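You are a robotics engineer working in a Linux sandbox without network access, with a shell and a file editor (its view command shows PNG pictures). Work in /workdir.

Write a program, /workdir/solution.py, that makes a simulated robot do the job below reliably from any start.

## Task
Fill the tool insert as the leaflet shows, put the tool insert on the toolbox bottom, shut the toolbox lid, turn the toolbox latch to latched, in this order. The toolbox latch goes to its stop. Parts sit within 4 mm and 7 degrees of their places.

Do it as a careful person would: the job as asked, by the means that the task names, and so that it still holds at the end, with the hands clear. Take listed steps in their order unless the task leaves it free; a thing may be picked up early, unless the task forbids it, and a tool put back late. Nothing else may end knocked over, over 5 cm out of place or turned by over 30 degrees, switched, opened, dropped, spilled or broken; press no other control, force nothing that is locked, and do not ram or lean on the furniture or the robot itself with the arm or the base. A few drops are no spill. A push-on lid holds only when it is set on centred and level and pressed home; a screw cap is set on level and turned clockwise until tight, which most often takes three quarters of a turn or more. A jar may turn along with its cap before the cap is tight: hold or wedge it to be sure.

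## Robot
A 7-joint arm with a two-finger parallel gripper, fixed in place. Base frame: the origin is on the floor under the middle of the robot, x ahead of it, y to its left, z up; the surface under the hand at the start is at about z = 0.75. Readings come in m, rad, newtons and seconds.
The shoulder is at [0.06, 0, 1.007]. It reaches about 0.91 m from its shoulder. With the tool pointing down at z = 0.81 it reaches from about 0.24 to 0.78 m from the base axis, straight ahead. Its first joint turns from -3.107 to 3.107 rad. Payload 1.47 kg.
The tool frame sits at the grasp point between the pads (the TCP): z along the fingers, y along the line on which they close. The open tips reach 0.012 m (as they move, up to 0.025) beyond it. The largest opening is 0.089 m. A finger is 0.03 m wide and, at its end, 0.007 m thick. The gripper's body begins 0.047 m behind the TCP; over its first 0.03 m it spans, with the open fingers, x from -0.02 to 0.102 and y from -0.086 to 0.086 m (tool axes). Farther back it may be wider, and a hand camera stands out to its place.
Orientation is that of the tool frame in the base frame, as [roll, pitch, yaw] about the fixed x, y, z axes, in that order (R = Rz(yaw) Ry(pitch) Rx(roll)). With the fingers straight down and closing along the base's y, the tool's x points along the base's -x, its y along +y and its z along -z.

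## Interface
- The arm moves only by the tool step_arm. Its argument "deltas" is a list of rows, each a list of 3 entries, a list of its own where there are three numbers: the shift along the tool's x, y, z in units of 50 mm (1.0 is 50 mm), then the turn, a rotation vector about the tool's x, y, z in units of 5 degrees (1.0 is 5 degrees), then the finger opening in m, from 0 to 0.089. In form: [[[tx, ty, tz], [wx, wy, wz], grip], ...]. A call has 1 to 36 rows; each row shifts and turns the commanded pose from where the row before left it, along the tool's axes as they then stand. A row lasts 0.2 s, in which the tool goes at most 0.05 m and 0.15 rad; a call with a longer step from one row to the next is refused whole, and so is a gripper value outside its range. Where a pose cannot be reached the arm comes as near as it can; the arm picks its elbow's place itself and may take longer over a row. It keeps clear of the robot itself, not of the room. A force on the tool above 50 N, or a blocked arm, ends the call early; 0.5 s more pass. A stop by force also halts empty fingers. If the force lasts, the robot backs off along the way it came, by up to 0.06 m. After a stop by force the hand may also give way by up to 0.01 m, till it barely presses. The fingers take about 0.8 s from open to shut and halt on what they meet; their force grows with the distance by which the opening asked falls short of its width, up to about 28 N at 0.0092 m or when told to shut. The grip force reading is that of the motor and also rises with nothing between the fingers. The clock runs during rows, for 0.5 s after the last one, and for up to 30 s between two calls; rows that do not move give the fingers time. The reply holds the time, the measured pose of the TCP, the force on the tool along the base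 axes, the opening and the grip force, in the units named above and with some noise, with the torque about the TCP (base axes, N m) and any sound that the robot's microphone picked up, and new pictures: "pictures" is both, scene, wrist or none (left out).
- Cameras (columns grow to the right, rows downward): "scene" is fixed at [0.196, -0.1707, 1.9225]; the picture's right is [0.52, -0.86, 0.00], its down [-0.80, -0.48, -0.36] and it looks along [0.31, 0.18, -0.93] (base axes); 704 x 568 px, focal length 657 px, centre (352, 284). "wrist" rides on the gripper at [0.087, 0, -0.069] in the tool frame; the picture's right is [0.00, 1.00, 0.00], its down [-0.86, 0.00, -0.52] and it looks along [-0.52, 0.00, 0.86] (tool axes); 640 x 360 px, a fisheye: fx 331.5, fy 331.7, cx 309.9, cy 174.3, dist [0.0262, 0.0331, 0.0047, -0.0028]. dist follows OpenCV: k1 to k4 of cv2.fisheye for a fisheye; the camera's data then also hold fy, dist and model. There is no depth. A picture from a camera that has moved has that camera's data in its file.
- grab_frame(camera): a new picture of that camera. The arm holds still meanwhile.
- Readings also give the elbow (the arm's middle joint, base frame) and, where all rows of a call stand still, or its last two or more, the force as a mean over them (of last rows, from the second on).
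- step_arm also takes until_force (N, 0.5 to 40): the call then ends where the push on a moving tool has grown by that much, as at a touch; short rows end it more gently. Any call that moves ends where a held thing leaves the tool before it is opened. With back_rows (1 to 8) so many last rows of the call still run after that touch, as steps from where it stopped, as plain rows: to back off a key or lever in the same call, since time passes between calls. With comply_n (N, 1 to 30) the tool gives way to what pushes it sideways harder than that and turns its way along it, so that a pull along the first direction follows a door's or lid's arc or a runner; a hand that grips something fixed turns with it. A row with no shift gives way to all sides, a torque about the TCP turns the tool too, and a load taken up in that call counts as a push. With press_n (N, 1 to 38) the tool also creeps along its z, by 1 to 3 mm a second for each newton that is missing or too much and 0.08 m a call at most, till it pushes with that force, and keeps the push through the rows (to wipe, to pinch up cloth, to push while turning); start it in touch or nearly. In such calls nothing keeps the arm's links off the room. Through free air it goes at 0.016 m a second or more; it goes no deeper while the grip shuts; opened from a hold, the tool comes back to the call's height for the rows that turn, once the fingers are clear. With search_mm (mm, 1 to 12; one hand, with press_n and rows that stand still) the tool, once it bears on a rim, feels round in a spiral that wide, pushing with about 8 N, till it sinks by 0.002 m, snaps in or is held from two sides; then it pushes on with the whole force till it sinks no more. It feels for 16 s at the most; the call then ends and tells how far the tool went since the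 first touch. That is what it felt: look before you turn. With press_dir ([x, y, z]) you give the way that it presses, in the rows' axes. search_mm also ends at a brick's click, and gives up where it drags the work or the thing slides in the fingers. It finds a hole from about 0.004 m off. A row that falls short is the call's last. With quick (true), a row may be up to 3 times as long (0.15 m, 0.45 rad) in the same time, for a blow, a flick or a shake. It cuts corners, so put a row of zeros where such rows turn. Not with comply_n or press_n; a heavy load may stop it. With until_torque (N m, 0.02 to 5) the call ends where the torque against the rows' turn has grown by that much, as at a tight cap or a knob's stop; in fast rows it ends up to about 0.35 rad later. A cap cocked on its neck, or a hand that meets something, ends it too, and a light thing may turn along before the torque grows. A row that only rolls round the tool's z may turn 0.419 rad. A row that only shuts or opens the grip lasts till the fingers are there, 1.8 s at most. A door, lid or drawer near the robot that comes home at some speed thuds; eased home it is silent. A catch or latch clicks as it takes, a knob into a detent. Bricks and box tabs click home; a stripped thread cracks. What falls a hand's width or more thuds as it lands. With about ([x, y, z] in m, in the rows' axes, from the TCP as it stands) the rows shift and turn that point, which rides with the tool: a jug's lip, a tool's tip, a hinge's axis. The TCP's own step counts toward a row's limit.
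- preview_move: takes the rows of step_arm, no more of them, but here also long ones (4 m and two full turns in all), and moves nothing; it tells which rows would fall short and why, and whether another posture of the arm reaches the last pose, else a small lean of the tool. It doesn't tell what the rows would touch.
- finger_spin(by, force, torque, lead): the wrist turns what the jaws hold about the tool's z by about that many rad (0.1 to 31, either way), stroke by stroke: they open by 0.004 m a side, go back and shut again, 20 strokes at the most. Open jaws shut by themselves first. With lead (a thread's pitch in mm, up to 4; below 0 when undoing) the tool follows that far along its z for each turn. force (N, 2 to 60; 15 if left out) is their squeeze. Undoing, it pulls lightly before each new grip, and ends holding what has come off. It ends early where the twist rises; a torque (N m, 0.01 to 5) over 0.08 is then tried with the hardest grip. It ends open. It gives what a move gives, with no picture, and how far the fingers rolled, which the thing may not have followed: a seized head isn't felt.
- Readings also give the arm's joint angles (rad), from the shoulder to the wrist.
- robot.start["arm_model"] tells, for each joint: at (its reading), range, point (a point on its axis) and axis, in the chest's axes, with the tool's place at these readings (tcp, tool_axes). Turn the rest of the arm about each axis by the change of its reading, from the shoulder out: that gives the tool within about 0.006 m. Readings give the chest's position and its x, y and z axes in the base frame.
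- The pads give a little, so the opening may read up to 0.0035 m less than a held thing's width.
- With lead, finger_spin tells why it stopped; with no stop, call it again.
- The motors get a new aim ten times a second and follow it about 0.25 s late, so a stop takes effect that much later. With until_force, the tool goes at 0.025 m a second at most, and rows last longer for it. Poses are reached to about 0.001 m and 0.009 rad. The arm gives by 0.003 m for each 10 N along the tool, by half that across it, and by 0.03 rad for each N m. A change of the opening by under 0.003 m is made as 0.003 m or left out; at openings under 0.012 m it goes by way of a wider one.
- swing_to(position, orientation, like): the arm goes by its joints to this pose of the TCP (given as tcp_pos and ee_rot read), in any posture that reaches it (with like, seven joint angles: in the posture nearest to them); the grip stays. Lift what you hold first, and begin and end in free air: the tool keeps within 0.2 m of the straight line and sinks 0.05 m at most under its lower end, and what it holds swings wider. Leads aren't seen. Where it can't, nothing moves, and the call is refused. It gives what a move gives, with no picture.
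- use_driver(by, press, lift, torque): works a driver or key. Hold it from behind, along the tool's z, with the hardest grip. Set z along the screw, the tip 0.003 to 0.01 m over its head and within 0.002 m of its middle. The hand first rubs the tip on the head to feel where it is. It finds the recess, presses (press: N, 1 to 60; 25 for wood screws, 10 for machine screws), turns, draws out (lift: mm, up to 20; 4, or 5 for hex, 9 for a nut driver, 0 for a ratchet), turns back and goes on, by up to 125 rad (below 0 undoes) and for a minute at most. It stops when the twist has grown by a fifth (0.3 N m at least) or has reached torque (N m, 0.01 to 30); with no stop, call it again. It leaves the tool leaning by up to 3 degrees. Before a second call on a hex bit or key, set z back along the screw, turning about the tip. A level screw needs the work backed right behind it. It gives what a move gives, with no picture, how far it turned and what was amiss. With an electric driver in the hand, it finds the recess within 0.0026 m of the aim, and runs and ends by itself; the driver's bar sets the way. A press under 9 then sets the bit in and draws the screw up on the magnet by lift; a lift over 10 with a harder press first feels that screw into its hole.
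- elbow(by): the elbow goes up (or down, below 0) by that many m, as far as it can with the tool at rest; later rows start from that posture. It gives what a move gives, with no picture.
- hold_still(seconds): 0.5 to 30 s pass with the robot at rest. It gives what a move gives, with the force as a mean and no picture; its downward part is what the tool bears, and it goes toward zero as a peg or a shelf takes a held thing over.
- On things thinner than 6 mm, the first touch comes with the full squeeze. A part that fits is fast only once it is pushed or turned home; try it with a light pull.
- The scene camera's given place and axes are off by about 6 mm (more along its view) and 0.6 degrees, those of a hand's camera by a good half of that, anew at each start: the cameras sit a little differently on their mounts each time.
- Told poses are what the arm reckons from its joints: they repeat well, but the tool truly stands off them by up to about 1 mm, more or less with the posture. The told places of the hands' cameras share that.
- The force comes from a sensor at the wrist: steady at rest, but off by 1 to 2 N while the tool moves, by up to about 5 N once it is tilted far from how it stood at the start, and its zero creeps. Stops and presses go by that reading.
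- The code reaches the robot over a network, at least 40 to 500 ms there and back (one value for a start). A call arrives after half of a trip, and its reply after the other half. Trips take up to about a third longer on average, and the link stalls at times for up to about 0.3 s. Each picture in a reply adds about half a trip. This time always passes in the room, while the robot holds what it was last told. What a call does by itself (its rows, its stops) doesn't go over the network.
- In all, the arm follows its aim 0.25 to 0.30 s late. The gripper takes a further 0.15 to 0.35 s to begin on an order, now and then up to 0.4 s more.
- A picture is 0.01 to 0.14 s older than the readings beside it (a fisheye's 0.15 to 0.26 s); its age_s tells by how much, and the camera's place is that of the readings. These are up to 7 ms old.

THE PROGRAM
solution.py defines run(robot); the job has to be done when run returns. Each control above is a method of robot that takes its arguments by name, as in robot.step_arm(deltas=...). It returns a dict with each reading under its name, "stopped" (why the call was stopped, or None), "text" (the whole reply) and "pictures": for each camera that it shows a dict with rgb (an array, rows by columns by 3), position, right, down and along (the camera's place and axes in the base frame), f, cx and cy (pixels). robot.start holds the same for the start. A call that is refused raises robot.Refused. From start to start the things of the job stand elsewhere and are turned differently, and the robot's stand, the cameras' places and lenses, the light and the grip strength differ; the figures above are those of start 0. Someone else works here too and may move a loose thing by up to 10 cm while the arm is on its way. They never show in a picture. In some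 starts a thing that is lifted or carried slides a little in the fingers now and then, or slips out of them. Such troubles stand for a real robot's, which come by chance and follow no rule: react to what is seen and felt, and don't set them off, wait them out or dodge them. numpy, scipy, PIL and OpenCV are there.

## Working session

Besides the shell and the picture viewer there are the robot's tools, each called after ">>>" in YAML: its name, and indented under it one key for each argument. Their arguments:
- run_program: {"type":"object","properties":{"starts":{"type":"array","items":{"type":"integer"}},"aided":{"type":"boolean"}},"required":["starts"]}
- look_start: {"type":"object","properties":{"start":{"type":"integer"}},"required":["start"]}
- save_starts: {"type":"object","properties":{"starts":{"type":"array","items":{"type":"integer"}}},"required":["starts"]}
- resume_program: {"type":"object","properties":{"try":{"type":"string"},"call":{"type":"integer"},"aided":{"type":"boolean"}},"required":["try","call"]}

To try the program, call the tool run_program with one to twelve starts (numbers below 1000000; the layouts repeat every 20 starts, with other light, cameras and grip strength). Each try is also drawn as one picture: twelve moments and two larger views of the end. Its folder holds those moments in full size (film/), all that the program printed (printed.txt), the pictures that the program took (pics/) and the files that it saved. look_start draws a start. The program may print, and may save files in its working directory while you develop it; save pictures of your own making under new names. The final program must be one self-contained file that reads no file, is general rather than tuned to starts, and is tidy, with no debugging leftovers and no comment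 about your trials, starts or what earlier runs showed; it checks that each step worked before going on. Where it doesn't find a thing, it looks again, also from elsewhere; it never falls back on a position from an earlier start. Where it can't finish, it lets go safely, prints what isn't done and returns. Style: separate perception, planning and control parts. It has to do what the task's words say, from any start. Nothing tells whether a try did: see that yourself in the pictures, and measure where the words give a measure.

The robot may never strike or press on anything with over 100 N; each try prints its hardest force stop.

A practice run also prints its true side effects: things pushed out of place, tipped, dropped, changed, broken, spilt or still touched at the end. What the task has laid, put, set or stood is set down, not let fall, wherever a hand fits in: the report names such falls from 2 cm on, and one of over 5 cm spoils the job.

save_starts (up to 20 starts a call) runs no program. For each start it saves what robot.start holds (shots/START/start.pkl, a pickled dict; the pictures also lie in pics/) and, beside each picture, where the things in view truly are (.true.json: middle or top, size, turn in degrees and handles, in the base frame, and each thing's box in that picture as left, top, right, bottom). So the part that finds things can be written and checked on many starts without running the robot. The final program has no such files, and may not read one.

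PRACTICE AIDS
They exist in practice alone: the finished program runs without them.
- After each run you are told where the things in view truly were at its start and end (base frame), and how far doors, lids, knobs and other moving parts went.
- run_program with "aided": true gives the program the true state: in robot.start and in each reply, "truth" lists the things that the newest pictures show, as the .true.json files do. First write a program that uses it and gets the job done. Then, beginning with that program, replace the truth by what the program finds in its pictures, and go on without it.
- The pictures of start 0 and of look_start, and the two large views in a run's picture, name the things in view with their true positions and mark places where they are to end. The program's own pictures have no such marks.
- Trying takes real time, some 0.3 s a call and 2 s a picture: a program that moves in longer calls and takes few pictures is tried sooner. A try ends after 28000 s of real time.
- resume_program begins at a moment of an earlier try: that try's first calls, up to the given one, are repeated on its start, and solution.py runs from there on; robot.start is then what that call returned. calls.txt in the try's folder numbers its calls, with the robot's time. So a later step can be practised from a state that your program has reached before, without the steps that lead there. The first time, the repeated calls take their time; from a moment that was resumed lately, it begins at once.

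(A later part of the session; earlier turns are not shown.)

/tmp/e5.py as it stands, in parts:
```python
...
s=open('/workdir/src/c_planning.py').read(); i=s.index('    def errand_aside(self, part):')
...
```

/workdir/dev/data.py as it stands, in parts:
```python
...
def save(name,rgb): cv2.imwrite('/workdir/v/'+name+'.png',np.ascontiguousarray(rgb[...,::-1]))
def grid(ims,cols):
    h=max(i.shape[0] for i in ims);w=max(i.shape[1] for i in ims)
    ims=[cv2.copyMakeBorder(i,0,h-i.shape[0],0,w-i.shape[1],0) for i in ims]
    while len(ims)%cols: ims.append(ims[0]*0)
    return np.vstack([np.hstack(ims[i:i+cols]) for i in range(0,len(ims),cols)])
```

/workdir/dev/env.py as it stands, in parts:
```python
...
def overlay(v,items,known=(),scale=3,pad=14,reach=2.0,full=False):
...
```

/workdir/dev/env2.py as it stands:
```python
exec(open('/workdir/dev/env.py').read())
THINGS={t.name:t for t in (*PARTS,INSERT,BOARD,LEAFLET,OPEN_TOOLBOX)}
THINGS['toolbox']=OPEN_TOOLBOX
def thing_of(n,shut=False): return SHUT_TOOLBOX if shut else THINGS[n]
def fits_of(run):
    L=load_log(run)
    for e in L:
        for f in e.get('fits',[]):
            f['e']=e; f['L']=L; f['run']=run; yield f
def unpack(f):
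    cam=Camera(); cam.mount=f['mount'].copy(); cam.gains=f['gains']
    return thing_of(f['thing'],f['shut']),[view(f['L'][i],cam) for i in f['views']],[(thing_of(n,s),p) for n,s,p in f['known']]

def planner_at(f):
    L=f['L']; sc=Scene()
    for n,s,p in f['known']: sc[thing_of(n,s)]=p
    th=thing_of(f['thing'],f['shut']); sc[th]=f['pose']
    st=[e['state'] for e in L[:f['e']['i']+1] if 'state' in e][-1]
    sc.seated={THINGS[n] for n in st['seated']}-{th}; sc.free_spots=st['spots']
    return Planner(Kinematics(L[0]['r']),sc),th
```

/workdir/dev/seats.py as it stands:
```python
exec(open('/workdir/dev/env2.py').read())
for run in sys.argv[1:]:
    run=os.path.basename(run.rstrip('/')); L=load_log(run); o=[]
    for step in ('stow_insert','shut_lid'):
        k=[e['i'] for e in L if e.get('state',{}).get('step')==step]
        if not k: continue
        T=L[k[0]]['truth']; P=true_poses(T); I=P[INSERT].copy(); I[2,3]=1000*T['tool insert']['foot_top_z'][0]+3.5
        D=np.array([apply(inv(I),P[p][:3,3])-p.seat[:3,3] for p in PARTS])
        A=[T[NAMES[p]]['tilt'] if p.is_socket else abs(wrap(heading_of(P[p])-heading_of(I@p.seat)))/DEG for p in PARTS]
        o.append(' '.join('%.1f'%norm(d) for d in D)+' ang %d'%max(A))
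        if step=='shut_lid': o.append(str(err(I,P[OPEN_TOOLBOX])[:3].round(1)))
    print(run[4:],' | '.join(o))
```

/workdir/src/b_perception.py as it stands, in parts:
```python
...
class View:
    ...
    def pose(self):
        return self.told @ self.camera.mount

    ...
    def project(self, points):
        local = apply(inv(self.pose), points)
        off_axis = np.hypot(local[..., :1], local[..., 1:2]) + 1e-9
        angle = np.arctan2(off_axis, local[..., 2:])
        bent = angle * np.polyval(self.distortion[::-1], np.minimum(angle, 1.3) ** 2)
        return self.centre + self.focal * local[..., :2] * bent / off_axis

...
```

>>> resume_program:
  try: "024_start119"
  call: 190
  aided: true

```text
start 119: the program ran to its end; ended at 1316 s after 332 calls; force stops 0; side effects: none; picture: runs/025_start119/film.png
truly, at the start (base frame, m): tool insert middle [0.585, -0.029, 0.782], turned -90.0 degrees; big cross-head screwdriver middle [0.517, -0.246, 0.76], turned -58.0 degrees; mains tester screwdriver middle [0.672, -0.228, 0.756], turned -67.0 degrees; slim flat screwdriver middle [0.654, -0.358, 0.755], turned -22.0 degrees; slim cross-head screwdriver middle [0.577, -0.507, 0.755], turned 2.0 degrees; red wrench socket middle [0.671, -0.083, 0.771], turned 169.0 degrees; yellow wrench socket middle [0.692, 0.001, 0.771], turned -90.0 degrees; green wrench socket middle [0.748, -0.091, 0.771], turned -90.0 degrees; white wrench socket middle [0.707, -0.083, 0.771], turned 32.0 degrees; purple wrench socket middle [0.748, 0.001, 0.771], turned -90.0 degrees; pink wrench socket middle [0.651, -0.046, 0.759], turned 89.0 degrees; toolbox bottom top [0.623, 0.271, 0.754], turned -99.0 degrees; toolbox lid middle [0.767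, 0.247, 0.897], turned to 120.0 degrees (shut 0.0, open 120.0); toolbox latch middle [0.558, 0.281, 0.81], turned to 160.0 degrees (shut 0.0, open 160.0)
truly, at the end (base frame, m): toolbox lid middle [0.637, 0.272, 0.871], turned to -0.0 degrees (shut 0.0, open 120.0); toolbox latch middle [0.557, 0.286, 0.846], turned to -0.0 degrees (shut 0.0, open 160.0); toolbox handle middle [0.666, 0.268, 0.88], turned to -0.0 degrees (shut 0.0, open 90.0); toolbox middle [0.634, 0.273, 0.797], turned -100.0 degrees
truly, parts that move: toolbox lid turns from 0 (shut) to 120 (open) degrees: 120 at the start, -0 to 120 on the way, -0 at the end; toolbox latch turns from 0 (shut) to 160 (open) degrees: 160 at the start, -0 to 160 on the way, -0 at the end; toolbox tray turns from 0 (shut) to 120 (open) degrees: 120 at the start, -0 to 120 on the way, -0 at the end; right tray link turns from 0 (shut) to 120 (open) degrees: 120 at the start, 120 to 120 on the way, 120 at the end; tester flag label turns from 0 (shut) to 170 (open) degrees: 4 at the start, -2.9 to 4.2 on the way, -2.4 at the end; left tray link turns from 0 (shut) to 120 (open) degrees: 120 at the start, -0 to 120 on the way, -0 at the end; toolbox handle turns from 0 (shut) to 90 (open) degrees: -0 at the start, -0 to -0 on the way, -0 at the end
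Done.
```

```bash
cd /workdir && grep -v '^   #' runs/025_start119/p.txt | grep "==\|SETBACK\|Setback" | head -90
```

```text
== fill_insert  @0 
== seat red socket @0 
== find red socket @0 
== take red socket  @8 
== put  @17 red socket
== seat red socket @25 
== find red socket @25 
== take red socket  @29 
== put  @40 red socket
== seat red socket @50 
== find red socket @50 
== take red socket  @54 
== put  @63 red socket
== seat pink socket @72 
== find pink socket @72 
== take pink socket  @80 
== put  @89 pink socket
== seat pink socket @99 
== find pink socket @99 
== take pink socket  @103 
== put  @114 pink socket
== seat pink socket @124 
== find pink socket @124 
== take pink socket  @128 
== put  @137 pink socket
== seat purple socket @146 
== find purple socket @146 
== take purple socket  @152 
== put  @163 purple socket
== seat white socket @172 
== find white socket @172 
== take white socket  @176 
== put  @185 white socket
== find tool insert @194 
== fill_insert  @206 
== seat slim flat screwdriver @206 
== find slim flat screwdriver @206 
== find tool insert @210 
== fill_insert  @222 
== seat slim flat screwdriver @222 
== find slim flat screwdriver @222 
== find tool insert @226 
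== stow_insert  @238 
== find open toolbox @238 
== fill_insert  @242 
== find tool insert @242 
== take tool insert  @254 
== put  @263 tool insert
== shut_lid  @275 
== find open toolbox @275 
== lead open toolbox   @279 
== turn_latch  @294 
== find shut toolbox @294 
== lead shut toolbox   @298 
== lead shut toolbox   @316 
== find shut toolbox @327 
```

View /workdir/runs/025_start119/film.png

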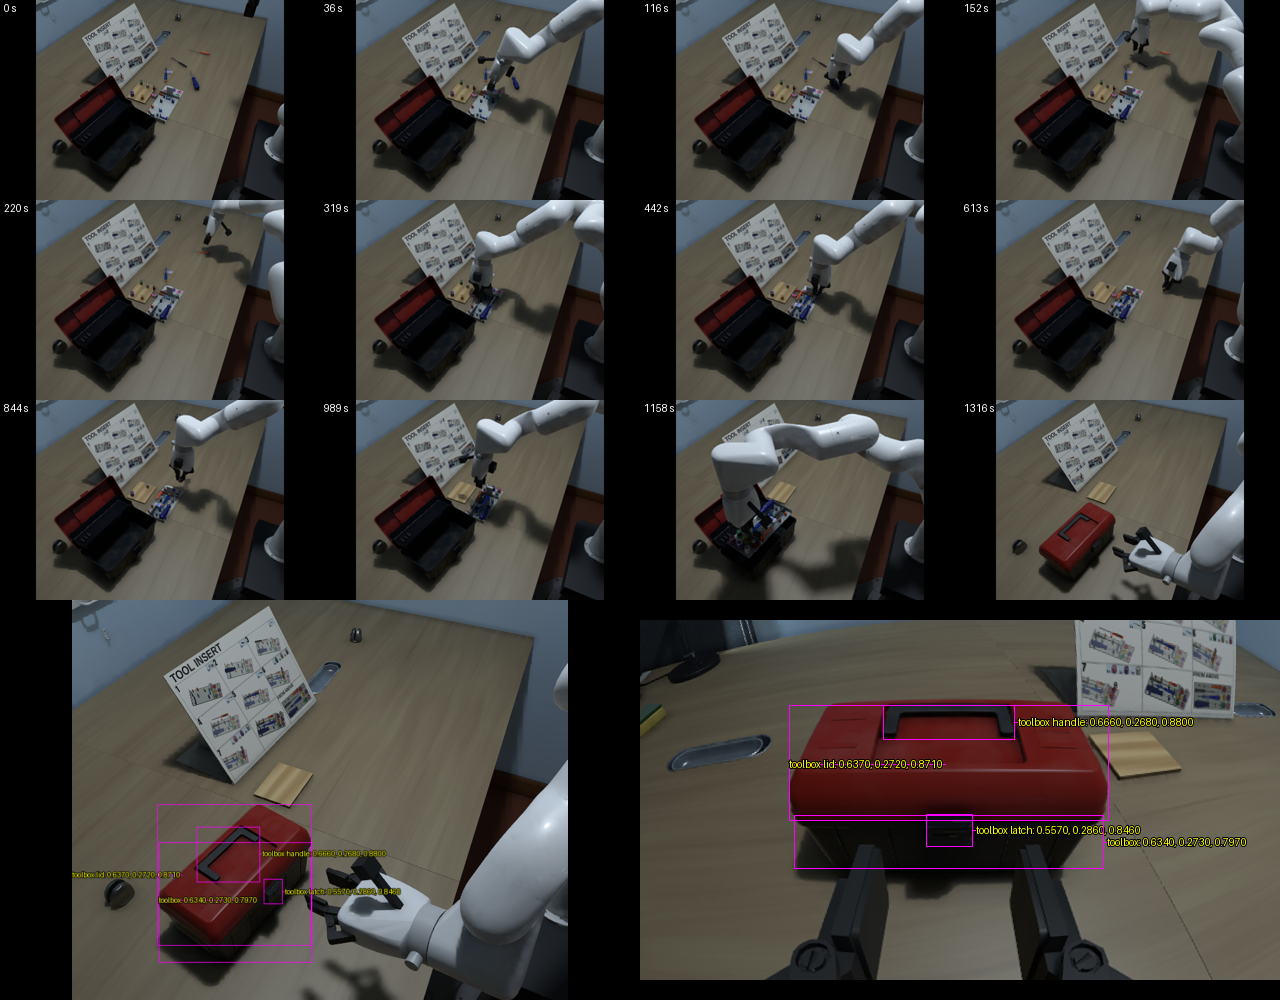

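```bash
cd /workdir && grep -v '^   #' runs/025_start119/p.txt | awk '/== find tool insert @194/,/== take tool insert/' | cut -c1-150; python dev/seats.py runs/025_start119; sed -n 1,30p dev/see.py
```

```text
== find tool insert @194 
  fit locate tool inser ok [79 80] c0.51 s0.6 [ 0.7 -0.3 -0.   0.   0.   0.1]
  fit track_i big cross- ok [84 85] c0.89 s0.7 [-0.4 -0.1  0.2  0.   0.3 -0.3]
  fit track_i slim flat  FAIL [58 42] c1.00 s0.3 [ 0.3  0.6  0.2  0.  -0.2 -0.4]
  fit track_i slim cross ok [92 96] c0.85 s0.2 [ 0.9 -0.   0.6 -0.  -0.7  0.2]
  fit track_i mains test ok [94 95] c0.75 s0.4 [ 1.4  0.1  0.4 -0.  -0.1 -0.2]
  fit locate tool inser ok [94 91] c0.76 s0.4 [-0.7  0.7  0.   0.   0.  -0.1]
  fit track_i green sock ok [74 86] c0.51 s0.7 [ 1.2  0.2 -1.3  0.   0.   0. ]
  fit track_i yellow soc ok [85 82] c0.75 s0.7 [ 1.3 -0.1 -1.3  0.   0.   0. ]
  fit track_i red socket ok [90 78] c0.81 s0.7 [-0.3 -0.5  0.2  0.   0.   0. ]
  fit track_i pink socke ok [73 84] c0.63 s1.2 [-0.7 -0.3  0.9  0.   0.   0. ]
  fit track_i purple soc ok [83 87] c0.66 s1.3 [-0.6  0.   1.1  0.   0.   0. ]
  fit track_i white sock ok [79 73] c0.75 s0.5 [-0.2 -0.2  0.8  0.   0.   0. ]
== fill_insert  @206 
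== seat slim flat screwdriver @206 
== find slim flat screwdriver @206 
  fit locate slim flat  ok [67 52] c0.97 s0.3 [ 0.6 -0.1  0.2 -0.   0.4 -0.2]
  detect slim flat  NONE 1.8s
  fit keep_up tool inser ok [82] c0.41 s0.0 [ 0.7 -0.8 -0.   0.   0.   0. ]
== find tool insert @210 
  fit locate tool inser ok [71 81] c0.52 s0.6 [ 0.2  0.1 -0.   0.   0.   0.1]
  fit track_i big cross- ok [89 83] c0.80 s0.6 [-0.5 -0.   0.9  0.  -0.6 -0.3]
  fit track_i slim flat  FAIL [50 52] c0.98 s0.5 [-0.3  0.4  0.5 -0.  -1.   0. ]
  fit track_i slim cross ok [99 96] c0.83 s0.3 [ 1.   0.   0.  -0.   0.   0.5]
  fit track_i mains test ok [93 96] c0.73 s0.3 [ 1.3  0.1  0.4 -0.   0.  -0.2]
  fit locate tool inser ok [92 90] c0.79 s0.5 [-1.   0.4 -0.   0.   0.  -0.1]
  fit track_i green sock ok [87 82] c0.49 s0.7 [-0.7  0.1  1.   0.   0.   0. ]
  fit track_i yellow soc ok [86 81] c0.76 s0.8 [ 1.1  0.  -0.9  0.   0.   0. ]
  fit track_i red socket ok [85 76] c0.83 s0.7 [-0.3 -0.6 -0.2  0.   0.   0. ]
  fit track_i pink socke ok [79 85] c0.59 s1.1 [-0.8 -0.3  1.2  0.   0.   0. ]
  fit track_i purple soc ok [70 75] c0.65 s0.8 [-0.2  0.1 -0.8  0.   0.   0. ]
  fit track_i white sock ok [77 80] c0.77 s0.5 [-0.3 -0.1  1.3  0.   0.   0. ]
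== fill_insert  @222 
== seat slim flat screwdriver @222 
== find slim flat screwdriver @222 
  fit locate slim flat  ok [74 59] c0.92 s0.1 [-0.1  0.1 -0.2  0.  -0.   0. ]
  detect slim flat  NONE 1.6s
  fit keep_up tool inser ok [81] c0.36 s0.0 [ 0.9 -0.6 -0.   0.   0.   0.1]
== find tool insert @226 
  fit locate tool inser ok [79 79] c0.56 s0.4 [ 0.  0.  0.  0.  0. -0.]
  fit track_i big cross- ok [76 90] c0.83 s0.5 [-0.3  0.2  1.  -0.  -0.2  0. ]
  fit track_i slim flat  ok [67 51] c1.00 s0.3 [ 0.4  0.6  0.5 -0.  -0.3 -0.4]
  fit track_i slim cross ok [95 98] c0.87 s0.2 [ 0.9 -0.2  0.4 -0.  -0.5  0. ]
  fit track_i mains test ok [92 94] c0.79 s0.3 [ 1.4  0.2  0.6 -0.   0.  -0.1]
  fit locate tool inser ok [94 91] c0.87 s0.5 [-0.5  0.6  0.   0.   0.  -0.1]
  fit track_i green sock ok [75 80] c0.50 s0.7 [ 0.5  0.4 -1.1  0.   0.   0. ]
  fit track_i yellow soc ok [88 78] c0.71 s0.6 [ 0.9 -0.2 -0.8  0.   0.   0. ]
  fit track_i red socket ok [87 75] c0.78 s0.7 [-0.4 -0.4  0.1  0.   0.   0. ]
  fit track_i pink socke ok [76 88] c0.61 s1.5 [-0.9 -0.1  1.4  0.   0.   0. ]
  fit track_i purple soc ok [73 85] c0.66 s1.2 [-0.5  0.2  0.4  0.   0.   0. ]
  fit track_i white sock ok [77 77] c0.78 s0.6 [-0.3 -0.1  0.9  0.   0.   0. ]
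== stow_insert  @238 
== find open toolbox @238 
  fit locate open toolb ok [87 91] c0.70 s0.3 [ 8.3 -9.8  0.  -0.  -0.  -0.5]
== fill_insert  @242 
== find tool insert @242 
  fit locate tool inser ok [79 82] c0.51 s0.7 [ 0.6 -0.4  0.   0.   0.   0.1]
  fit track_i big cross- ok [73 90] c0.83 s0.6 [-0.4  0.3  1.7  0.  -1.1  0. ]
  fit track_i slim flat  ok [59 56] c0.96 s0.3 [ 0.3  0.4  0.6 -0.  -0.3 -0.5]
  fit track_i slim cross ok [94 84] c0.86 s0.2 [ 1.  -0.1  0.5 -0.  -0.5  0. ]
  fit track_i mains test ok [89 98] c0.73 s0.4 [ 1.4  0.1  0.5 -0.  -0.1 -0.2]
  fit locate tool inser ok [94 90] c0.81 s0.6 [-0.8  0.5 -0.   0.   0.  -0.1]
  fit track_i green sock ok [82 87] c0.51 s0.7 [ 0.1  0.3 -0.1  0.   0.   0. ]
  fit track_i yellow soc ok [85 83] c0.76 s0.7 [ 0.9 -0.3 -0.8  0.   0.   0. ]
  fit track_i red socket ok [86 73] c0.84 s0.6 [-0.3 -0.6 -0.4  0.   0.   0. ]
  fit track_i pink socke ok [76 92] c0.60 s1.4 [-1.  -0.1  1.8  0.   0.   0. ]
  fit track_i purple soc ok [81 83] c0.68 s1.3 [-0.7  0.1  1.   0.   0.   0. ]
  fit track_i white sock ok [72 72] c0.77 s0.5 [-0.3 -0.1  1.1  0.   0.   0. ]
== take tool insert  @254 
start119 1.7 0.7 1.6 1.4 2.0 1.7 1.4 1.0 1.9 1.7 ang 180 | 2.0 1.0 1.1 1.4 0.8 0.4 0.6 0.4 0.4 0.7 ang 180 | [2.  0.3 6.5]
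exec(open('/workdir/dev/env2.py').read())
# see.py RUN from to who [thing] : crops of the fits
run,a,b,who=sys.argv[1],int(sys.argv[2]),int(sys.argv[3]),sys.argv[4]; ims=[]
for f in fits_of(run):
    if a<=f['e']['i']<=b and f['who'].startswith(tuple(who.split(','))) and (len(sys.argv)<6 or f['thing'].startswith(sys.argv[5])):
        th,V,K=unpack(f); pose=f['pose'] if f['ok'] else f['guess']
        t=[t for t in f['e']['r'].get('truth',[]) if t['name']==NAMES.get(th,th.name)]
        H=hand_of(f['e'])
        print(f['e']['i'],f['who'][:7],f['ok'],'est',apply(inv(H),pose[:3,3]).round(1),'rise %.0f'%(rise_of(pose)/DEG),*(('true',apply(inv(H),1000*np.array(t[0]['centre'])).round(1),'tilt',t[0]['tilt'],'yaw',t[0]['yaw']) if t and 'centre' in t[0] else ()),'gap %.1f'%(1000*f['e']['r']['finger_gap']))
        for v in V:
            sc=3 if th.is_socket else 2
            im=overlay(v,[(th,pose)],K,scale=sc,full=True); u=(v.project(pose[:3,3])*sc).astype(int)
            im=cv2.getRectSubPix(im,(380,380),tuple(map(float,u))) if th.is_socket else im[:,430:810] if f["who"][:3]!="loc" and th is not INSERT else cv2.resize(im,None,fx=.5,fy=.5)
            cv2.putText(im,str(f['e']['i']),(3,20),0,.7,(255,255,0),2); ims.append(im)
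save('a',grid(ims,min(len(ims),5 if ims[0].shape[1]<400 else 3)))
```

```bash
cd /workdir && cat src/b_perception.py
```

```text
# ======================================================================================
# Perception: a coarse search by colour, then a fit of the thing's outline to the edges
# ======================================================================================

class Camera:
    """What is learnt about the wrist camera: how it sits on its mount, and its colour cast."""

    def __init__(self):
        self.mount = np.eye(4)
        self.gains = np.ones(3, np.float32)

    def balance(self, pictures):
        """Set the colour gains so that the table, which fills most of the pictures, looks like wood."""
        pixels = np.vstack([p["rgb"][::4, ::4].reshape(-1, 3) for p in pictures]) + 1.0
        pixels = pixels[pixels.sum(axis=1) > np.median(pixels.sum(axis=1)) * 0.8]
        gains = COLOURS["wood"] / np.median(pixels / pixels[:, 1:2], axis=0)
        self.gains = (gains / gains[1]).astype(np.float32)


def tint(rgb):
    """Two coordinates of colour that don't change with the light's strength, and the brightness."""
    axes = np.array([[0.707, -0.707, 0], [0.408, 0.408, -0.816], [0.333, 0.333, 0.333]], np.float32)
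    return np.log(rgb + 0.04) @ axes.T


def between(values, low, high, soft):
    return np.clip(np.minimum(values - low, high - values) / soft + 0.5, 0, 1)


def colour_chance(tints, colour):
    """How well the tints suit this colour, which glare may pale and the wood around may bleed into."""
    hues, wood = tints[..., :2], tint(COLOURS["wood"])[:2]
    warmth = hues @ unit(wood)
    vividness = norm(hues - np.clip(warmth, 0, 0.4)[..., None] * unit(wood), axis=-1)
    if colour in PLAIN_COLOURS:
        warm, bright, vivid = PLAIN_COLOURS[colour]
        return between(warmth, *warm, 0.05) * between(tints[..., 2], *bright, 0.3) * between(vividness, -1, vivid, 0.04)
    pure, near = tint(COLOURS[colour])[:2], 0.0
    for base in (0 * wood, 0.5 * wood, wood):
        share = np.clip((hues - base) @ (pure - base) / norm(pure - base) ** 2, 0, 1.7)
        off = norm(hues - base - share[..., None] * (pure - base), axis=-1)
        near = np.maximum(near, np.exp(-0.5 * (off / (0.025 + 0.08 * share * norm(pure))) ** 2))
    return near * between(vividness, 0.1, 9, 0.1)


class View:
    """A picture of the wrist camera, with the hand's pose and opening at that time."""

    def __init__(self, picture, camera, hand, gap):
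        self.camera, self.hand = camera, hand
        self.fingers = Thing("fingers", blocks(*(b + [[-1, -0.6, 0], [1, 0.6, 1]] for b in finger_boxes(gap)[:6])))
        axes = Rotation.from_matrix(np.transpose([picture["right"], picture["down"], picture["along"]]))
        self.told = frame(axes.as_matrix(), 1000 * np.array(picture["position"]))
        self.focal = np.array([picture["f"], picture.get("fy", picture["f"])])
        self.centre = np.array([picture["cx"], picture["cy"]])
        self.distortion = np.r_[1.0, picture["dist"]]
        image = cv2.GaussianBlur(picture["rgb"].astype(np.float32), (0, 0), 0.7) * camera.gains
        self.image = image * float(COLOURS["wood"][1] / np.percentile(image[::4, ::4, 1], 65))
        self.size = np.array(image.shape[1::-1])
        self._chances = {}

    @property
    def pose(self):
        return self.told @ self.camera.mount

    @property
    def eye(self):
        return self.pose[:3, 3]

    @property
    def way(self):
        return self.pose[:3, 2]

    def project(self, points):
        local = apply(inv(self.pose), points)
        off_axis = np.hypot(local[..., :1], local[..., 1:2]) + 1e-9
        angle = np.arctan2(off_axis, local[..., 2:])
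        bent = angle * np.polyval(self.distortion[::-1], np.minimum(angle, 1.3) ** 2)
        return self.centre + self.focal * local[..., :2] * bent / off_axis

    def sample(self, pixels, image=None):
        image = self.image if image is None else image
        return cv2.remap(image, pixels.astype(np.float32), None, cv2.INTER_LINEAR)

    def chance(self, colour):
        """For each pixel, the chance that it has this colour."""
        if colour not in self._chances:
            self._chances[colour] = colour_chance(tint(self.image), colour).astype(np.float32)
        return self._chances[colour]

    def shows(self, points, known=()):
        """Which points lie in the picture, and behind neither the fingers nor the known (thing, pose)."""
        pixels = self.project(points)
        seen = ((pixels > 5) & (pixels < self.size - 6)).all(axis=-1)
        for thing, pose in [(self.fingers, self.hand), *known]:
            seen[seen] = ~hides(thing, apply(inv(pose), points[seen]), apply(inv(pose), self.eye))
        return seen

    def uncovered(self, known=()):
        """A picture that is 0 where the fingers or the known (thing, pose) stand up from the table, else 1."""
        mask = np.ones(self.image.shape[:2], np.float32)
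        for thing, pose in [(self.fingers, self.hand), *known]:
            for piece in thing.pieces:
                points = apply(pose, silhouette(piece, apply(inv(pose), self.eye), 0.02)[0])
                points = points[apply(inv(self.pose), points)[:, 2] > 0]
                if len(points) > 2 and points[:, 2].max() > TABLE + BOARD_TOP + 1:
                    cv2.fillPoly(mask, [self.project(points).round().astype(np.int32)], 0.0)
        return mask


def hides(thing, points, eye):
    """Which points the thing hides from the eye; all in the thing's frame."""
    rays = unit(eye - points)
    centre = thing.vertices.mean(axis=0)
    hidden = norm(np.cross(centre - points, rays), axis=1) < norm(thing.vertices - centre, axis=1).max()
    if hidden.any():
        hidden[hidden] = np.any([piece.crossing(points[hidden], rays[hidden]) > 1.0 for piece in thing.pieces], axis=0)
    return hidden


def silhouette(piece, eye, spacing):
    """Points on the piece's contour at about this angle apart, its direction there, and the way out."""
    rays = piece.vertices - eye
    ahead = unit(unit(rays).mean(axis=0))
    right = unit(np.cross(ahead, (0.36, 0.48, 0.8)))
    flat = rays @ np.c_[right, np.cross(ahead, right)] / np.maximum(rays @ ahead, 1e-3)[:, None]
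    ring = cv2.convexHull(flat.astype(np.float32), returnPoints=False)[:, 0]
    ring = np.r_[ring, ring[0]]
    walked = np.r_[0, np.cumsum(norm(np.diff(unit(rays[ring]), axis=0), axis=1))]
    count = int(walked[-1] / spacing) + 4
    side, share = np.divmod(np.interp((np.arange(count) + 0.5) * walked[-1] / count, walked, range(len(ring))), 1)
    starts, ways = piece.vertices[ring[side.astype(int)]], np.diff(piece.vertices[ring], axis=0)[side.astype(int)]
    points = starts + share[:, None] * ways
    return points, unit(ways), unit(np.cross(ways, points - eye))


def outline_of(thing, eye):
    """The edges that the thing shows to an eye in its frame.

    Each sample holds a point, the edge's direction, the way out, and the colour inside the edge.
    """
    spacing = np.clip(np.ptp(thing.vertices, axis=0).max() / norm(eye) / 30, 0.006, 0.016)
    edges = [(piece.colour, *silhouette(piece, eye, spacing)) for piece in thing.pieces if piece.colour]
    contours = sum(len(edge[1]) for edge in edges)
    outline = np.vstack([np.stack(np.broadcast_arrays(*edge, COLOURS[colour]), axis=1)
                         for colour, *edge in [*edges, *thing.marks]])
    beside = outline[:, 0] + 0.25 * outline[:, 2]
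    rays = unit(eye - beside)
    keep = np.ones(len(outline), bool)
    for piece in thing.pieces:
        depth = piece.crossing(beside, rays)
        keep &= depth < 1.0
        if piece.colour:
            seam = np.isfinite(depth) & (outline[:, 3] == COLOURS[piece.colour]).all(axis=1)
            keep[:contours] &= ~seam[:contours]
    return outline[keep]


def visible_outline(thing, pose, view, known):
    outline = outline_of(thing, apply(inv(pose), view.eye))
    outline[:, :3] = outline[:, :3] @ pose[:3, :3].T
    outline[:, 0] += pose[:3, 3]
    return outline[view.shows(outline[:, 0], known)]


def find_edges(view, outline, reach):
    """Search across each sample for the step from its colour to the background.

    Returns the normals in the picture, the distances to the steps in pixels, and which were found.
    """
    points, tangents, outward, colours = outline.transpose(1, 0, 2)
    pixels = view.project(points)
    along = unit(view.project(points + 0.1 * tangents) - pixels)
    normals = along[:, ::-1] * (1, -1)
    normals *= np.sign(np.sum(normals * (view.project(points + 0.1 * outward) - pixels), axis=1))[:, None]
    steps = np.arange(-reach - 1, reach + 1.01, 0.5)
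    lines = pixels[:, None] + steps[:, None] * normals[:, None]
    profiles = np.mean([view.sample(np.clip(lines + side * along[:, None], 0, view.size - 1))
                        for side in (-1, 0, 1)], axis=0)
    inside, background = profiles[:, max(0, len(steps) // 2 - 5)], profiles[:, -1]
    lighting = inside.sum(axis=1, keepdims=True) / (colours.sum(axis=1, keepdims=True) + 1e-6)
    lit = colours * np.where(np.ptp(colours, axis=1, keepdims=True) > 0.12, lighting, 1.0)
    hue = lit - unit(background) * np.sum(lit * unit(background), axis=1, keepdims=True)
    contrast = unit(0.75 * hue + 0.25 * (lit - background))
    drops = profiles[:, :-2] - profiles[:, 2:]
    strength = np.where(colours.any(axis=1)[:, None], np.einsum("nsc,nc->ns", drops, contrast),
                        0.6 * norm(drops, axis=2))
    strength /= profiles.mean(axis=(1, 2))[:, None] + 0.05
    before, here, after = strength[:, :-2], strength[:, 1:-1], strength[:, 2:]
    peaks = np.where((here > before) & (here >= after), here, 0) * np.exp(-(steps[2:-2] / reach) ** 2)
    best = np.arange(len(peaks)), peaks.argmax(axis=1)
    bend = np.minimum(before[best] - 2 * here[best] + after[best], -1e-9)
    offsets = steps[2:-2][best[1]] + 0.25 * np.clip((before[best] - after[best]) / bend, -2, 2)
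    return normals, offsets, peaks[best] > 0.035


@dataclass
class Fit:
    pose: np.ndarray
    support: list           # for each view, the share of the visible outline that lies on edges
    strain: float           # how far the views disagree, in units of the arm's usual error
    colour: float = 0.0     # how much of the thing shows its colours
    aloft: bool = False     # whether it rests on something other than an open surface

    @property
    def score(self):
        return np.mean(self.support) + 0.3 * self.colour - 0.05 * self.strain - 0.08 * self.aloft


def twist_rows(gradients, points, pose):
    """How the distances in the picture change with a small shift and turn of this frame."""
    gradients = gradients @ pose[:3, :3]
    return np.c_[gradients, np.cross(apply(inv(pose), points), gradients)]


def fit_outline(thing, guess, views, leeway, reach=8.0, known=(), axes=None, mount_leeway=(0,) * 6):
    """Move the thing from the guess until its outline lies on the edges of the views.

    `leeway` tells how far it may be expected to shift along and turn about the `axes`, by default level
    ones at its origin. With `mount_leeway`, the camera's mount is corrected along with it. Each of
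    several views may also be a little off by itself, as the arm's poses are.
    """
    camera, pose = views[0].camera, guess
    axes = level_frame(guess) if axes is None else axes
    on_axes = inv(axes) @ guess
    slack = np.repeat([0.004 * norm(view.eye - guess[:3, 3]) * (len(views) > 1) for view in views], 3)
    stiffness = 1 / np.maximum(np.r_[leeway, mount_leeway, slack], 1e-6) ** 2
    moved, support = np.zeros(len(stiffness)), []
    for reach in np.r_[np.geomspace(reach, 2.0, 6), 2.0, 2.0]:
        rows, misses, support = [np.zeros((0, len(moved)))], [np.zeros(0)], []
        for view, offset, own in zip(views, moved[12:].reshape(-1, 3), np.eye(len(views))):
            outline = visible_outline(thing, shift(*offset) @ pose, view, known)
            if len(outline) < 6:
                support.append(0.0)
                continue
            normals, offsets, found = find_edges(view, outline, reach)
            points = outline[found, 0]
            slopes = view.project(points + 0.1 * np.eye(3)[:, None]) - view.project(points)
            gradients = np.einsum("anp,np->na", slopes, normals[found]) / 0.1
            rows.append(np.c_[twist_rows(gradients, points, axes), -twist_rows(gradients, points, view.pose),
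                              np.kron(own, gradients)])
            misses.append(offsets[found])
            support.append(np.mean(found & (np.abs(offsets) < 1.2)))
        rows, misses = np.vstack(rows), np.concatenate(misses)
        step = np.zeros(len(moved))
        for spread in np.geomspace(reach, max(0.4, reach / 5), 6):
            weights = 0.5 / (1 + ((misses - rows @ step) / spread) ** 2)
            step = np.linalg.solve(rows.T * weights @ rows + np.diag(stiffness),
                                   rows.T @ (weights * misses) - stiffness * moved)
        moved += step
        axes = axes @ shift(*step[:3]) @ turn(*step[3:6])
        pose = axes @ on_axes
        camera.mount = camera.mount @ shift(*step[6:9]) @ turn(*step[9:12])
    return Fit(pose, support, norm((moved * stiffness ** 0.5)[12:].reshape(-1, 3), axis=1).max())


def colour_share(view, colour, points, known):
    """For each of the points that the view shows, the chance that it has this colour."""
    points = points[view.shows(points, known)]
    return colour_chance(tint(view.sample(view.project(points)[None])[0]), colour) if len(points) else np.zeros(0)


def showing(thing, pose, views, known):
    return [view for view in views if len(visible_outline(thing, pose, view, known)) >= 12]


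def colour_match(thing, pose, views, known):
    """How much of the thing shows its colours; nothing for a socket that looks more like another one."""
    def share(probes):
        chances = np.concatenate([colour_share(view, colour, apply(pose, points), known)
                                  for view in views for colour, points in probes])
        return chances.mean() if len(chances) else 0.0

    own = [(colour, points) for colour, weight, points in thing.probes if weight > 0 and colour != "wood"]
    if not thing.is_socket:
        return share(own)
    (colour, points), = own
    rival = max(share([(other, points)]) for other in SLEEVES if other not in (colour, "white"))
    return share(own) * (rival < (0.1 if colour == "white" else share(own)))


def track(thing, guess, views, leeway, reach=8.0, known=(), axes=None, least=0.5):
    """The thing's fit near the guess, or None if the views don't show it there."""
    views = showing(thing, guess, views, known)
    if not views:
        return None
    fit = fit_outline(thing, guess, views, leeway, reach, known, axes)
    fit.colour = colour_match(thing, fit.pose, views, known)
    return fit if min(fit.support) >= least and fit.strain < 2.5 else None


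def search(thing, rest, views, area, cell, known=(), count=3):
    """The poses in this area, resting so, at which the thing's colours suit the views best, with their scores."""
    margin = int(max(norm(points, axis=1).max() for _, _, points in thing.probes) / cell) + 2
    xs, ys = (np.arange(low - margin * cell, high + margin * cell, cell) for low, high in area.T[:2])
    ground = np.stack(np.broadcast_arrays(xs[:, None], ys, 0.0), axis=-1)
    masks = [view.uncovered(known) for view in views]
    pixels, maps, probes = {}, {}, []
    for colour, weight, points in thing.probes:
        for point in apply(rest, points):
            level = 4 * round(point[2] / 4)
            if level not in pixels:
                pixels[level] = [view.project(ground + level * UP).astype(np.float32) for view in views]
            if (colour, level) not in maps:
                seen = sum(view.sample(at, mask) for view, at, mask in zip(views, pixels[level], masks))
                votes = sum(view.sample(at, mask * view.chance(colour))
                            for view, at, mask in zip(views, pixels[level], masks))
                maps[colour, level] = (votes + 0.02) / (seen + 0.06)
            probes.append((maps[colour, level], weight, point))
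    shape = len(xs) - 2 * margin, len(ys) - 2 * margin
    headings = [0.0] if rest[2, 0] > 0.9 else np.linspace(0, 2 * np.pi, min(max(4 * margin, 24), 120), endpoint=False)
    best, best_heading = np.full(shape, -np.inf, np.float32), np.zeros(shape)
    for heading in headings:
        score, spin = np.zeros(shape, np.float32), turn(z=heading)
        for votes, weight, point in probes:
            i, j = margin + np.round(apply(spin, point)[:2] / cell).astype(int)
            score += np.float32(weight) * votes[i:i + shape[0], j:j + shape[1]]
        best_heading[score > best] = heading
        best = np.maximum(best, score)
    best = best / sum(max(weight, 0) for _, weight, _ in probes)
    found, gap = [], max(2, int(10 / cell), margin // 4)
    for _ in range(count):
        i, j = np.unravel_index(cv2.GaussianBlur(best, (0, 0), 0.6).argmax(), shape)
        found.append((best[i, j], shift(xs[margin + i], ys[margin + j]) @ turn(z=best_heading[i, j]) @ rest))
        best[max(i - gap, 0):i + gap, max(j - gap, 0):j + gap] = -1
    return found


def square_around(point, half):
    return np.array([point - half, point + half])


def end_for_end(part, pose):
    """The part turned round about the middle of its coloured stretch."""
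    if part.is_socket:
        return pose @ turn(z=np.pi)
    middle = part.probes[0][2].mean(axis=0)
    turned = turn(z=np.pi) @ frame(pose[:3, :3])
    origin = apply(pose, middle) - apply(turned, middle)
    return shift(*origin[:2], pose[2, 3]) @ turned


def beyond(thing, point, known):
    """How far the point lies outside the known thing's footprint; infinity if the thing isn't known."""
    return min(((np.abs(apply(inv(pose), point)) - thing.vertices.max(axis=0))[:2].max()
                for other, pose in known if other is thing), default=np.inf)


def grounds(point, known):
    """The heights of the open surfaces on which a part may rest at this point: the table and the board."""
    off_board, off_insert = beyond(BOARD, point, known), beyond(INSERT, point, known)
    return [ground for ground, here in ((0.0, off_board > -6), (BOARD_TOP, off_board < 6 or off_board == np.inf))
            if here and off_insert > 0]


def settle(part, fit, known):
    """Give the fit the height and tilt of the part's rest if it is near to one. Tells whether it is possible at all."""
    pose = fit.pose
    rest = part.rests[0 if stands(pose) else -1]
    rise, floors = rise_of(pose if stands(pose) else rest), grounds(pose[:3, 3], known)
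    for ground in floors:
        if abs(rest[2, 3] + ground - pose[2, 3]) < 3 and abs(rise - rise_of(pose)) < 5 * DEG:
            fit.pose = axis_pose((*pose[:2, 3], rest[2, 3] + ground), heading_of(pose), rise)
            return True
    fit.aloft = True
    return pose[2, 3] > rest[2, 3] + min(floors, default=PLATE_TOP) - 3


def wide_apart(views, point):
    """Whether the views look at the point from sides different enough to tell its height."""
    ways = unit([view.eye - point for view in views]).reshape(-1, 3)
    return (ways @ ways.T).min(initial=1.0) < np.cos(35 * DEG)


def best_aligned(thing, poses, shifts, views, known):
    """Of the poses, moved by any of the shifts, the one whose outline runs most along the views' edges."""
    scores = np.zeros((len(poses), len(shifts)))
    for (score, pose), view in itertools.product(zip(scores, poses), views):
        outline = visible_outline(thing, pose, view, known)
        if len(outline):
            along = unit(view.project(outline[:, 0] + 0.1 * outline[:, 1]) - view.project(outline[:, 0]))
            pixels = np.clip(view.project(outline[:, 0] + shifts[:, None]), 2, view.size - 3)
            across, lengthwise = (norm(view.sample(pixels + way) - view.sample(pixels - way), axis=2)
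                                  for way in (along[:, ::-1] * (1, -1), along))
            score += np.tanh((across - lengthwise) / (0.15 * view.sample(pixels).mean(axis=2) + 0.01)).mean(axis=1)
    pose, offset = np.unravel_index(scores.argmax(), scores.shape)
    return shift(*shifts[offset]) @ poses[pose]


def locate(thing, guess, views, known):
    """The fit of a thing that is at rest near the guess, or None."""
    views, lies, reach = showing(thing, guess, views, known), not stands(guess), 10
    if thing.is_socket:
        headings, span = heading_of(guess) + np.arange(-30, 31, 15) * DEG, np.arange(-10, 10.1, 1.0)
        turned = [axis_pose(guess[:3, 3], heading, rise_of(guess)) for heading in headings]
        guess, reach = best_aligned(thing, turned if lies else [guess], lattice(span, span, [0]), views, known), 6
    in_depth = isinstance(thing, Part) and wide_apart(views, guess[:3, 3])
    fit = track(thing, guess, views, (8, 8, 6 * in_depth, 0, 0.1 * in_depth * lies, 0.3 * lies), reach, known)
    return fit if fit and (not in_depth or settle(thing, fit, known)) else None


def calibrate(camera, thing, guess, views):
    """Correct the camera's mount so that views from all sides agree on a thing. Returns its pose, or None."""
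    span, turned = np.arange(-18, 18.1, 2.0), [guess @ turn(z=spin * DEG) for spin in (-4, -2, 0, 2, 4)]
    seen = {}
    for view in views:
        aligned = best_aligned(thing, turned, lattice(span, span, span[1::4]), [view], ())
        fit = track(thing, aligned, [view], (4, 4, 6, 0, 0, 0.05))
        if fit and fit.support[0] > 0.7:
            seen[view] = fit.pose
    if len(seen) < 4:
        return None
    rows = np.vstack([np.c_[np.eye(3)[:, :2], -view.pose[:3, :3]] for view in seen])
    places = np.concatenate([pose[:3, 3] - guess[2, 3] * UP for pose in seen.values()])
    x, y, *offset = np.linalg.lstsq(rows, places, rcond=None)[0]
    before, camera.mount = camera.mount, camera.mount @ shift(*offset)
    pose = axis_pose((x, y, guess[2, 3]), heading_of(next(iter(seen.values()))))
    fit = fit_outline(thing, pose, list(seen), (4, 4, 0.1, 0, 0, 0.05), 6, mount_leeway=(4, 4, 4, 0.01, 0.01, 0.01))
    if min(fit.support) > 0.65 and fit.strain < 2.5:
        return fit.pose
    camera.mount = before
    return None


def track_in_hand(thing, pose, view, pads, known, resting):
    """The fit of a held thing, or None. A long one may sit askew between the pads; others slide and tip when lifted."""
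    pads = pads @ turn(y=np.arctan2(-pads[2, 0], -pads[2, 2]))
    leeway = (0.7, 0.4, 0.3, 0.01, 0.01, 0.02) if resting else (0.3, 0.4, 0.6, 0.01, 0.02, 0.02)

    def fit_among(turns, slides):
        poses = [pads @ turn(*angles * DEG) @ inv(pads) @ pose for angles in turns]
        guess = best_aligned(thing, poses, np.outer(slides, pads[:3, 2]), [view], known)
        return track(thing, guess, [view], leeway, 4, known, pads)

    fit, rival, lead = track(thing, pose, [view], leeway, 6, known, pads), None, 0.0
    in_sight = len(visible_outline(thing, pose, view, known)) > 0.6 * len(visible_outline(thing, pose, view, ()))
    if thing in SCREWDRIVERS:
        rival = fit_among(lattice([0], [0], np.arange(-3, 3.1, 0.5)), [0])
    elif in_sight and not resting:
        rival, lead = fit_among(lattice([0], np.arange(-30, 31, 3), [0]), np.arange(0, 15, 0.5)), 0.12
    return rival if rival and rival.support[0] > (fit.support[0] if fit else 0.45) + lead else fit


def track_in_seat(part, seat, views, known):
    """The fit of a part that is in or near its seat, or None."""
    in_depth, lies = wide_apart(showing(part, seat, views, known), seat[:3, 3]), not stands(seat)
    return track(part, seat, views, (3, 3, 4 if in_depth else 0.5, 0, 0.03 * lies, 0.03 * lies), 6, known)


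def guesses_for(part, views, area, known):
    """The poses that the colours suggest most for each way and place to rest.

    On the insert, whose own colours are like the parts', they count only if the views can tell the height.
    """
    on_insert = PLATE_TOP + 12 * (not part.is_socket)

    def may_rest(pose, ground):
        if ground == on_insert:
            return (beyond(INSERT, pose[:3, 3], known) < 30
                    and wide_apart(showing(part, pose, views, known), pose[:3, 3]))
        return ground in grounds(pose[:3, 3], known)

    for rest, ground in itertools.product(part.rests, (0.0, BOARD_TOP, on_insert)):
        found = search(part, shift(z=ground) @ rest, views, area, 2.0 if part.is_socket else 2.5, known, 8)
        for pose in [pose for score, pose in found if score > 0.15 and may_rest(pose, ground)][:3]:
            yield from (pose, end_for_end(part, pose))


def detect(thing, views, area, known):
    """The best fit of the thing anywhere in this area, or None."""
    if isinstance(thing, Part):
        guesses = guesses_for(thing, views, area, known)
    else:
        guesses = [pose for score, pose in search(thing, thing.rests[0], views, area, 5.0, known) if score > 0.15]
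    fits = filter(None, [locate(thing, pose, views, known) for pose in guesses])
    return max((fit for fit in fits if np.mean(fit.support) > 0.62 and fit.colour > 0.2),
               key=lambda fit: fit.score, default=None)


def hex_evidence(socket, pose, view):
    """How much better the hexagon than the square drive explains the opening in the socket's +x end."""
    span = np.arange(-9, 9.1, 0.4)
    face = lattice([0], span, span)
    face = face[norm(face, axis=1) < socket.width / 2 - 0.8]
    centres = lattice([12.7], *[np.arange(-1.5, 1.6, 0.5)] * 2)
    looks = tint(view.sample(view.project(apply(pose, centres[:, None] + face)))) * (1, 1, 0.2)
    looks -= looks.mean(axis=1, keepdims=True)
    looks /= norm(looks, axis=(1, 2), keepdims=True) + 1e-9

    def explained(sides, across):
        flats = np.roll(circle(8 * sides), 1, axis=1).reshape(sides, 8, 3)
        shapes = np.tanh((across / 2 - (flats @ face.T).max(axis=0)) / 0.7)
        return norm(unit(shapes - shapes.mean(axis=1, keepdims=True)) @ looks, axis=2).max()

    return explained(6, socket.width - 5) - explained(4, SQUARE_DRIVE)


def hex_first(socket, pose, views):
    """The socket's pose, turned round if the views show that its x axis points to the drive end."""
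    ends, lead = (pose, end_for_end(socket, pose)), 0.0
    for (sign, end), view in itertools.product(zip((1, -1), ends), views):
        if unit(view.eye - end[:3, 3]) @ end[:3, 0] > 0.5 and view.shows(apply(end, [(12.5, 0, 0)]))[0]:
            lead += sign * (hex_evidence(socket, end, view) + 0.12)
    return ends[int(lead < 0)]


def tab_is_covered(pose, views):
    """Whether the black latch hides the red tab of the toolbox at this pose."""
    chances = [colour_share(view, "lid", apply(pose, SHUT_TAB), ()) for view in views]
    return max((chance.mean() for chance in chances if len(chance)), default=1.0) < 0.25


def bare_table(views, spots):
    """Those of the spots round which the views show nothing but the table."""
    patch = np.vstack([radius * circle(12) for radius in (12, 30, 55, 85)])
    chances = [np.concatenate([colour_share(view, "wood", spot + patch, ()) for view in views]) for spot in spots]
    return [spot for spot, chance in zip(spots, chances) if len(chance) >= len(patch) and chance.mean() > 0.9]
```

```bash
cd /workdir && cat > dev/w1.py <<'E'
exec(open('/workdir/dev/env2.py').read())
run='025_start119'; ims=[]
for f in fits_of(run):
    if f['who'].startswith('track_in_seat') and f['thing'].startswith('slim flat') and f['e']['i']<225:
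        th,V,K=unpack(f); pose=f['pose']
        for v in V:
            im=overlay(v,[(th,pose)],K,scale=3,full=True); u=(v.project(pose[:3,3])*3)
            ims.append(cv2.getRectSubPix(im,(760,330),tuple(map(float,u))))
save('a',grid(ims,2))
E
python dev/w1.py; cat > dev/w2.py <<'E'
import glob,re,collections,numpy as np
# supports of the seat checks over all recent runs
D=collections.defaultdict(list)
for f in sorted(glob.glob('/workdir/runs/02[345]_*/p.txt')):
    for l in open(f):
        m=re.match(r'\s*fit track_i (.{10}) (ok|FAIL) \[([\d ]+)\] c([\d.]+) s([\d.]+)',l)
        if m: D[m[1],len(m[3].split())].append((min(map(int,m[3].split())),f[14:-6],m[2]))
for k in sorted(D):
    a=sorted(D[k]); print(k,len(a),'median',a[len(a)//2][0],[(x,r[4:]) for x,r,_ in a[:6]])
E
python dev/w2.py
```

```text
('big cross-', 1) 120 median 86 [(65, 'start84'), (68, 'start63'), (71, 'start81'), (71, 'start102'), (71, 'start115'), (74, 'start91')]
('big cross-', 2) 54 median 81 [(65, 'start85'), (66, 'start80'), (68, 'start63'), (68, 'start85'), (69, 'start80'), (69, 'start90')]
('green sock', 1) 121 median 85 [(27, 'start94'), (63, 'start97'), (65, 'start63'), (68, 'start97'), (70, 'start89'), (71, 'start63')]
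('green sock', 2) 54 median 80 [(68, 'start63'), (68, 'start81'), (69, 'start81'), (71, 'start82'), (73, 'start63'), (74, 'start67')]
('mains test', 1) 120 median 90 [(62, 'start94'), (64, 'start63'), (70, 'start94'), (76, 'start97'), (76, 'start87'), (78, 'start67')]
('mains test', 2) 54 median 91 [(85, 'start63'), (85, 'start66'), (85, 'start85'), (86, 'start93'), (87, 'start85'), (87, 'start82')]
('pink socke', 1) 135 median 78 [(50, 'start102'), (53, 'start99'), (55, 'start97'), (55, 'start84'), (57, 'start115'), (59, 'start63')]
('pink socke', 2) 54 median 70 [(55, 'start91'), (60, 'start89'), (61, 'start91'), (61, 'start99'), (63, 'start94'), (63, 'start95')]
('purple soc', 1) 132 median 82 [(53, 'start102'), (63, 'start102'), (64, 'start81'), (64, 'start102'), (67, 'start102'), (67, 'start102')]
('purple soc', 2) 54 median 73 [(50, 'start81'), (52, 'start81'), (58, 'start91'), (59, 'start95'), (61, 'start91'), (63, 'start90')]
('red socket', 1) 126 median 87 [(50, 'start119'), (62, 'start119'), (66, 'start63'), (68, 'start94'), (69, 'start93'), (69, 'start115')]
('red socket', 2) 54 median 79 [(70, 'start89'), (70, 'start93'), (70, 'start88'), (71, 'start63'), (73, 'start81'), (73, 'start81')]
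('slim cross', 1) 125 median 90 [(58, 'start66'), (71, 'start81'), (71, 'start87'), (72, 'start66'), (73, 'start81'), (73, 'start98')]
('slim cross', 2) 54 median 89 [(69, 'start115'), (70, 'start90'), (76, 'start84'), (78, 'start63'), (78, 'start91'), (78, 'start92')]
('slim flat ', 1) 120 median 80 [(31, 'start63'), (43, 'start63'), (46, 'start63'), (46, 'start88'), (49, 'start90'), (52, 'start90')]
('slim flat ', 2) 54 median 63 [(42, 'start119'), (47, 'start84'), (47, 'start98'), (49, 'start102'), (50, 'start102'), (50, 'start119')]
('tool inser', 1) 72 median 78 [(41, 'start98'), (61, 'start81'), (63, 'start91'), (64, 'start93'), (64, 'start92'), (65, 'start119')]
('white sock', 1) 143 median 75 [(51, 'start80'), (53, 'start87'), (54, 'start102'), (55, 'start93'), (57, 'start97'), (58, 'start93')]
('white sock', 2) 54 median 75 [(51, 'start88'), (54, 'start88'), (56, 'start85'), (58, 'start89'), (62, 'start81'), (66, 'start80')]
('yellow soc', 1) 124 median 83 [(59, 'start93'), (61, 'start91'), (63, 'start93'), (65, 'start81'), (65, 'start90'), (65, 'start93')]
('yellow soc', 2) 54 median 78 [(63, 'start63'), (68, 'start98'), (69, 'start67'), (70, 'start94'), (70, 'start97'), (72, 'start94')]
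```

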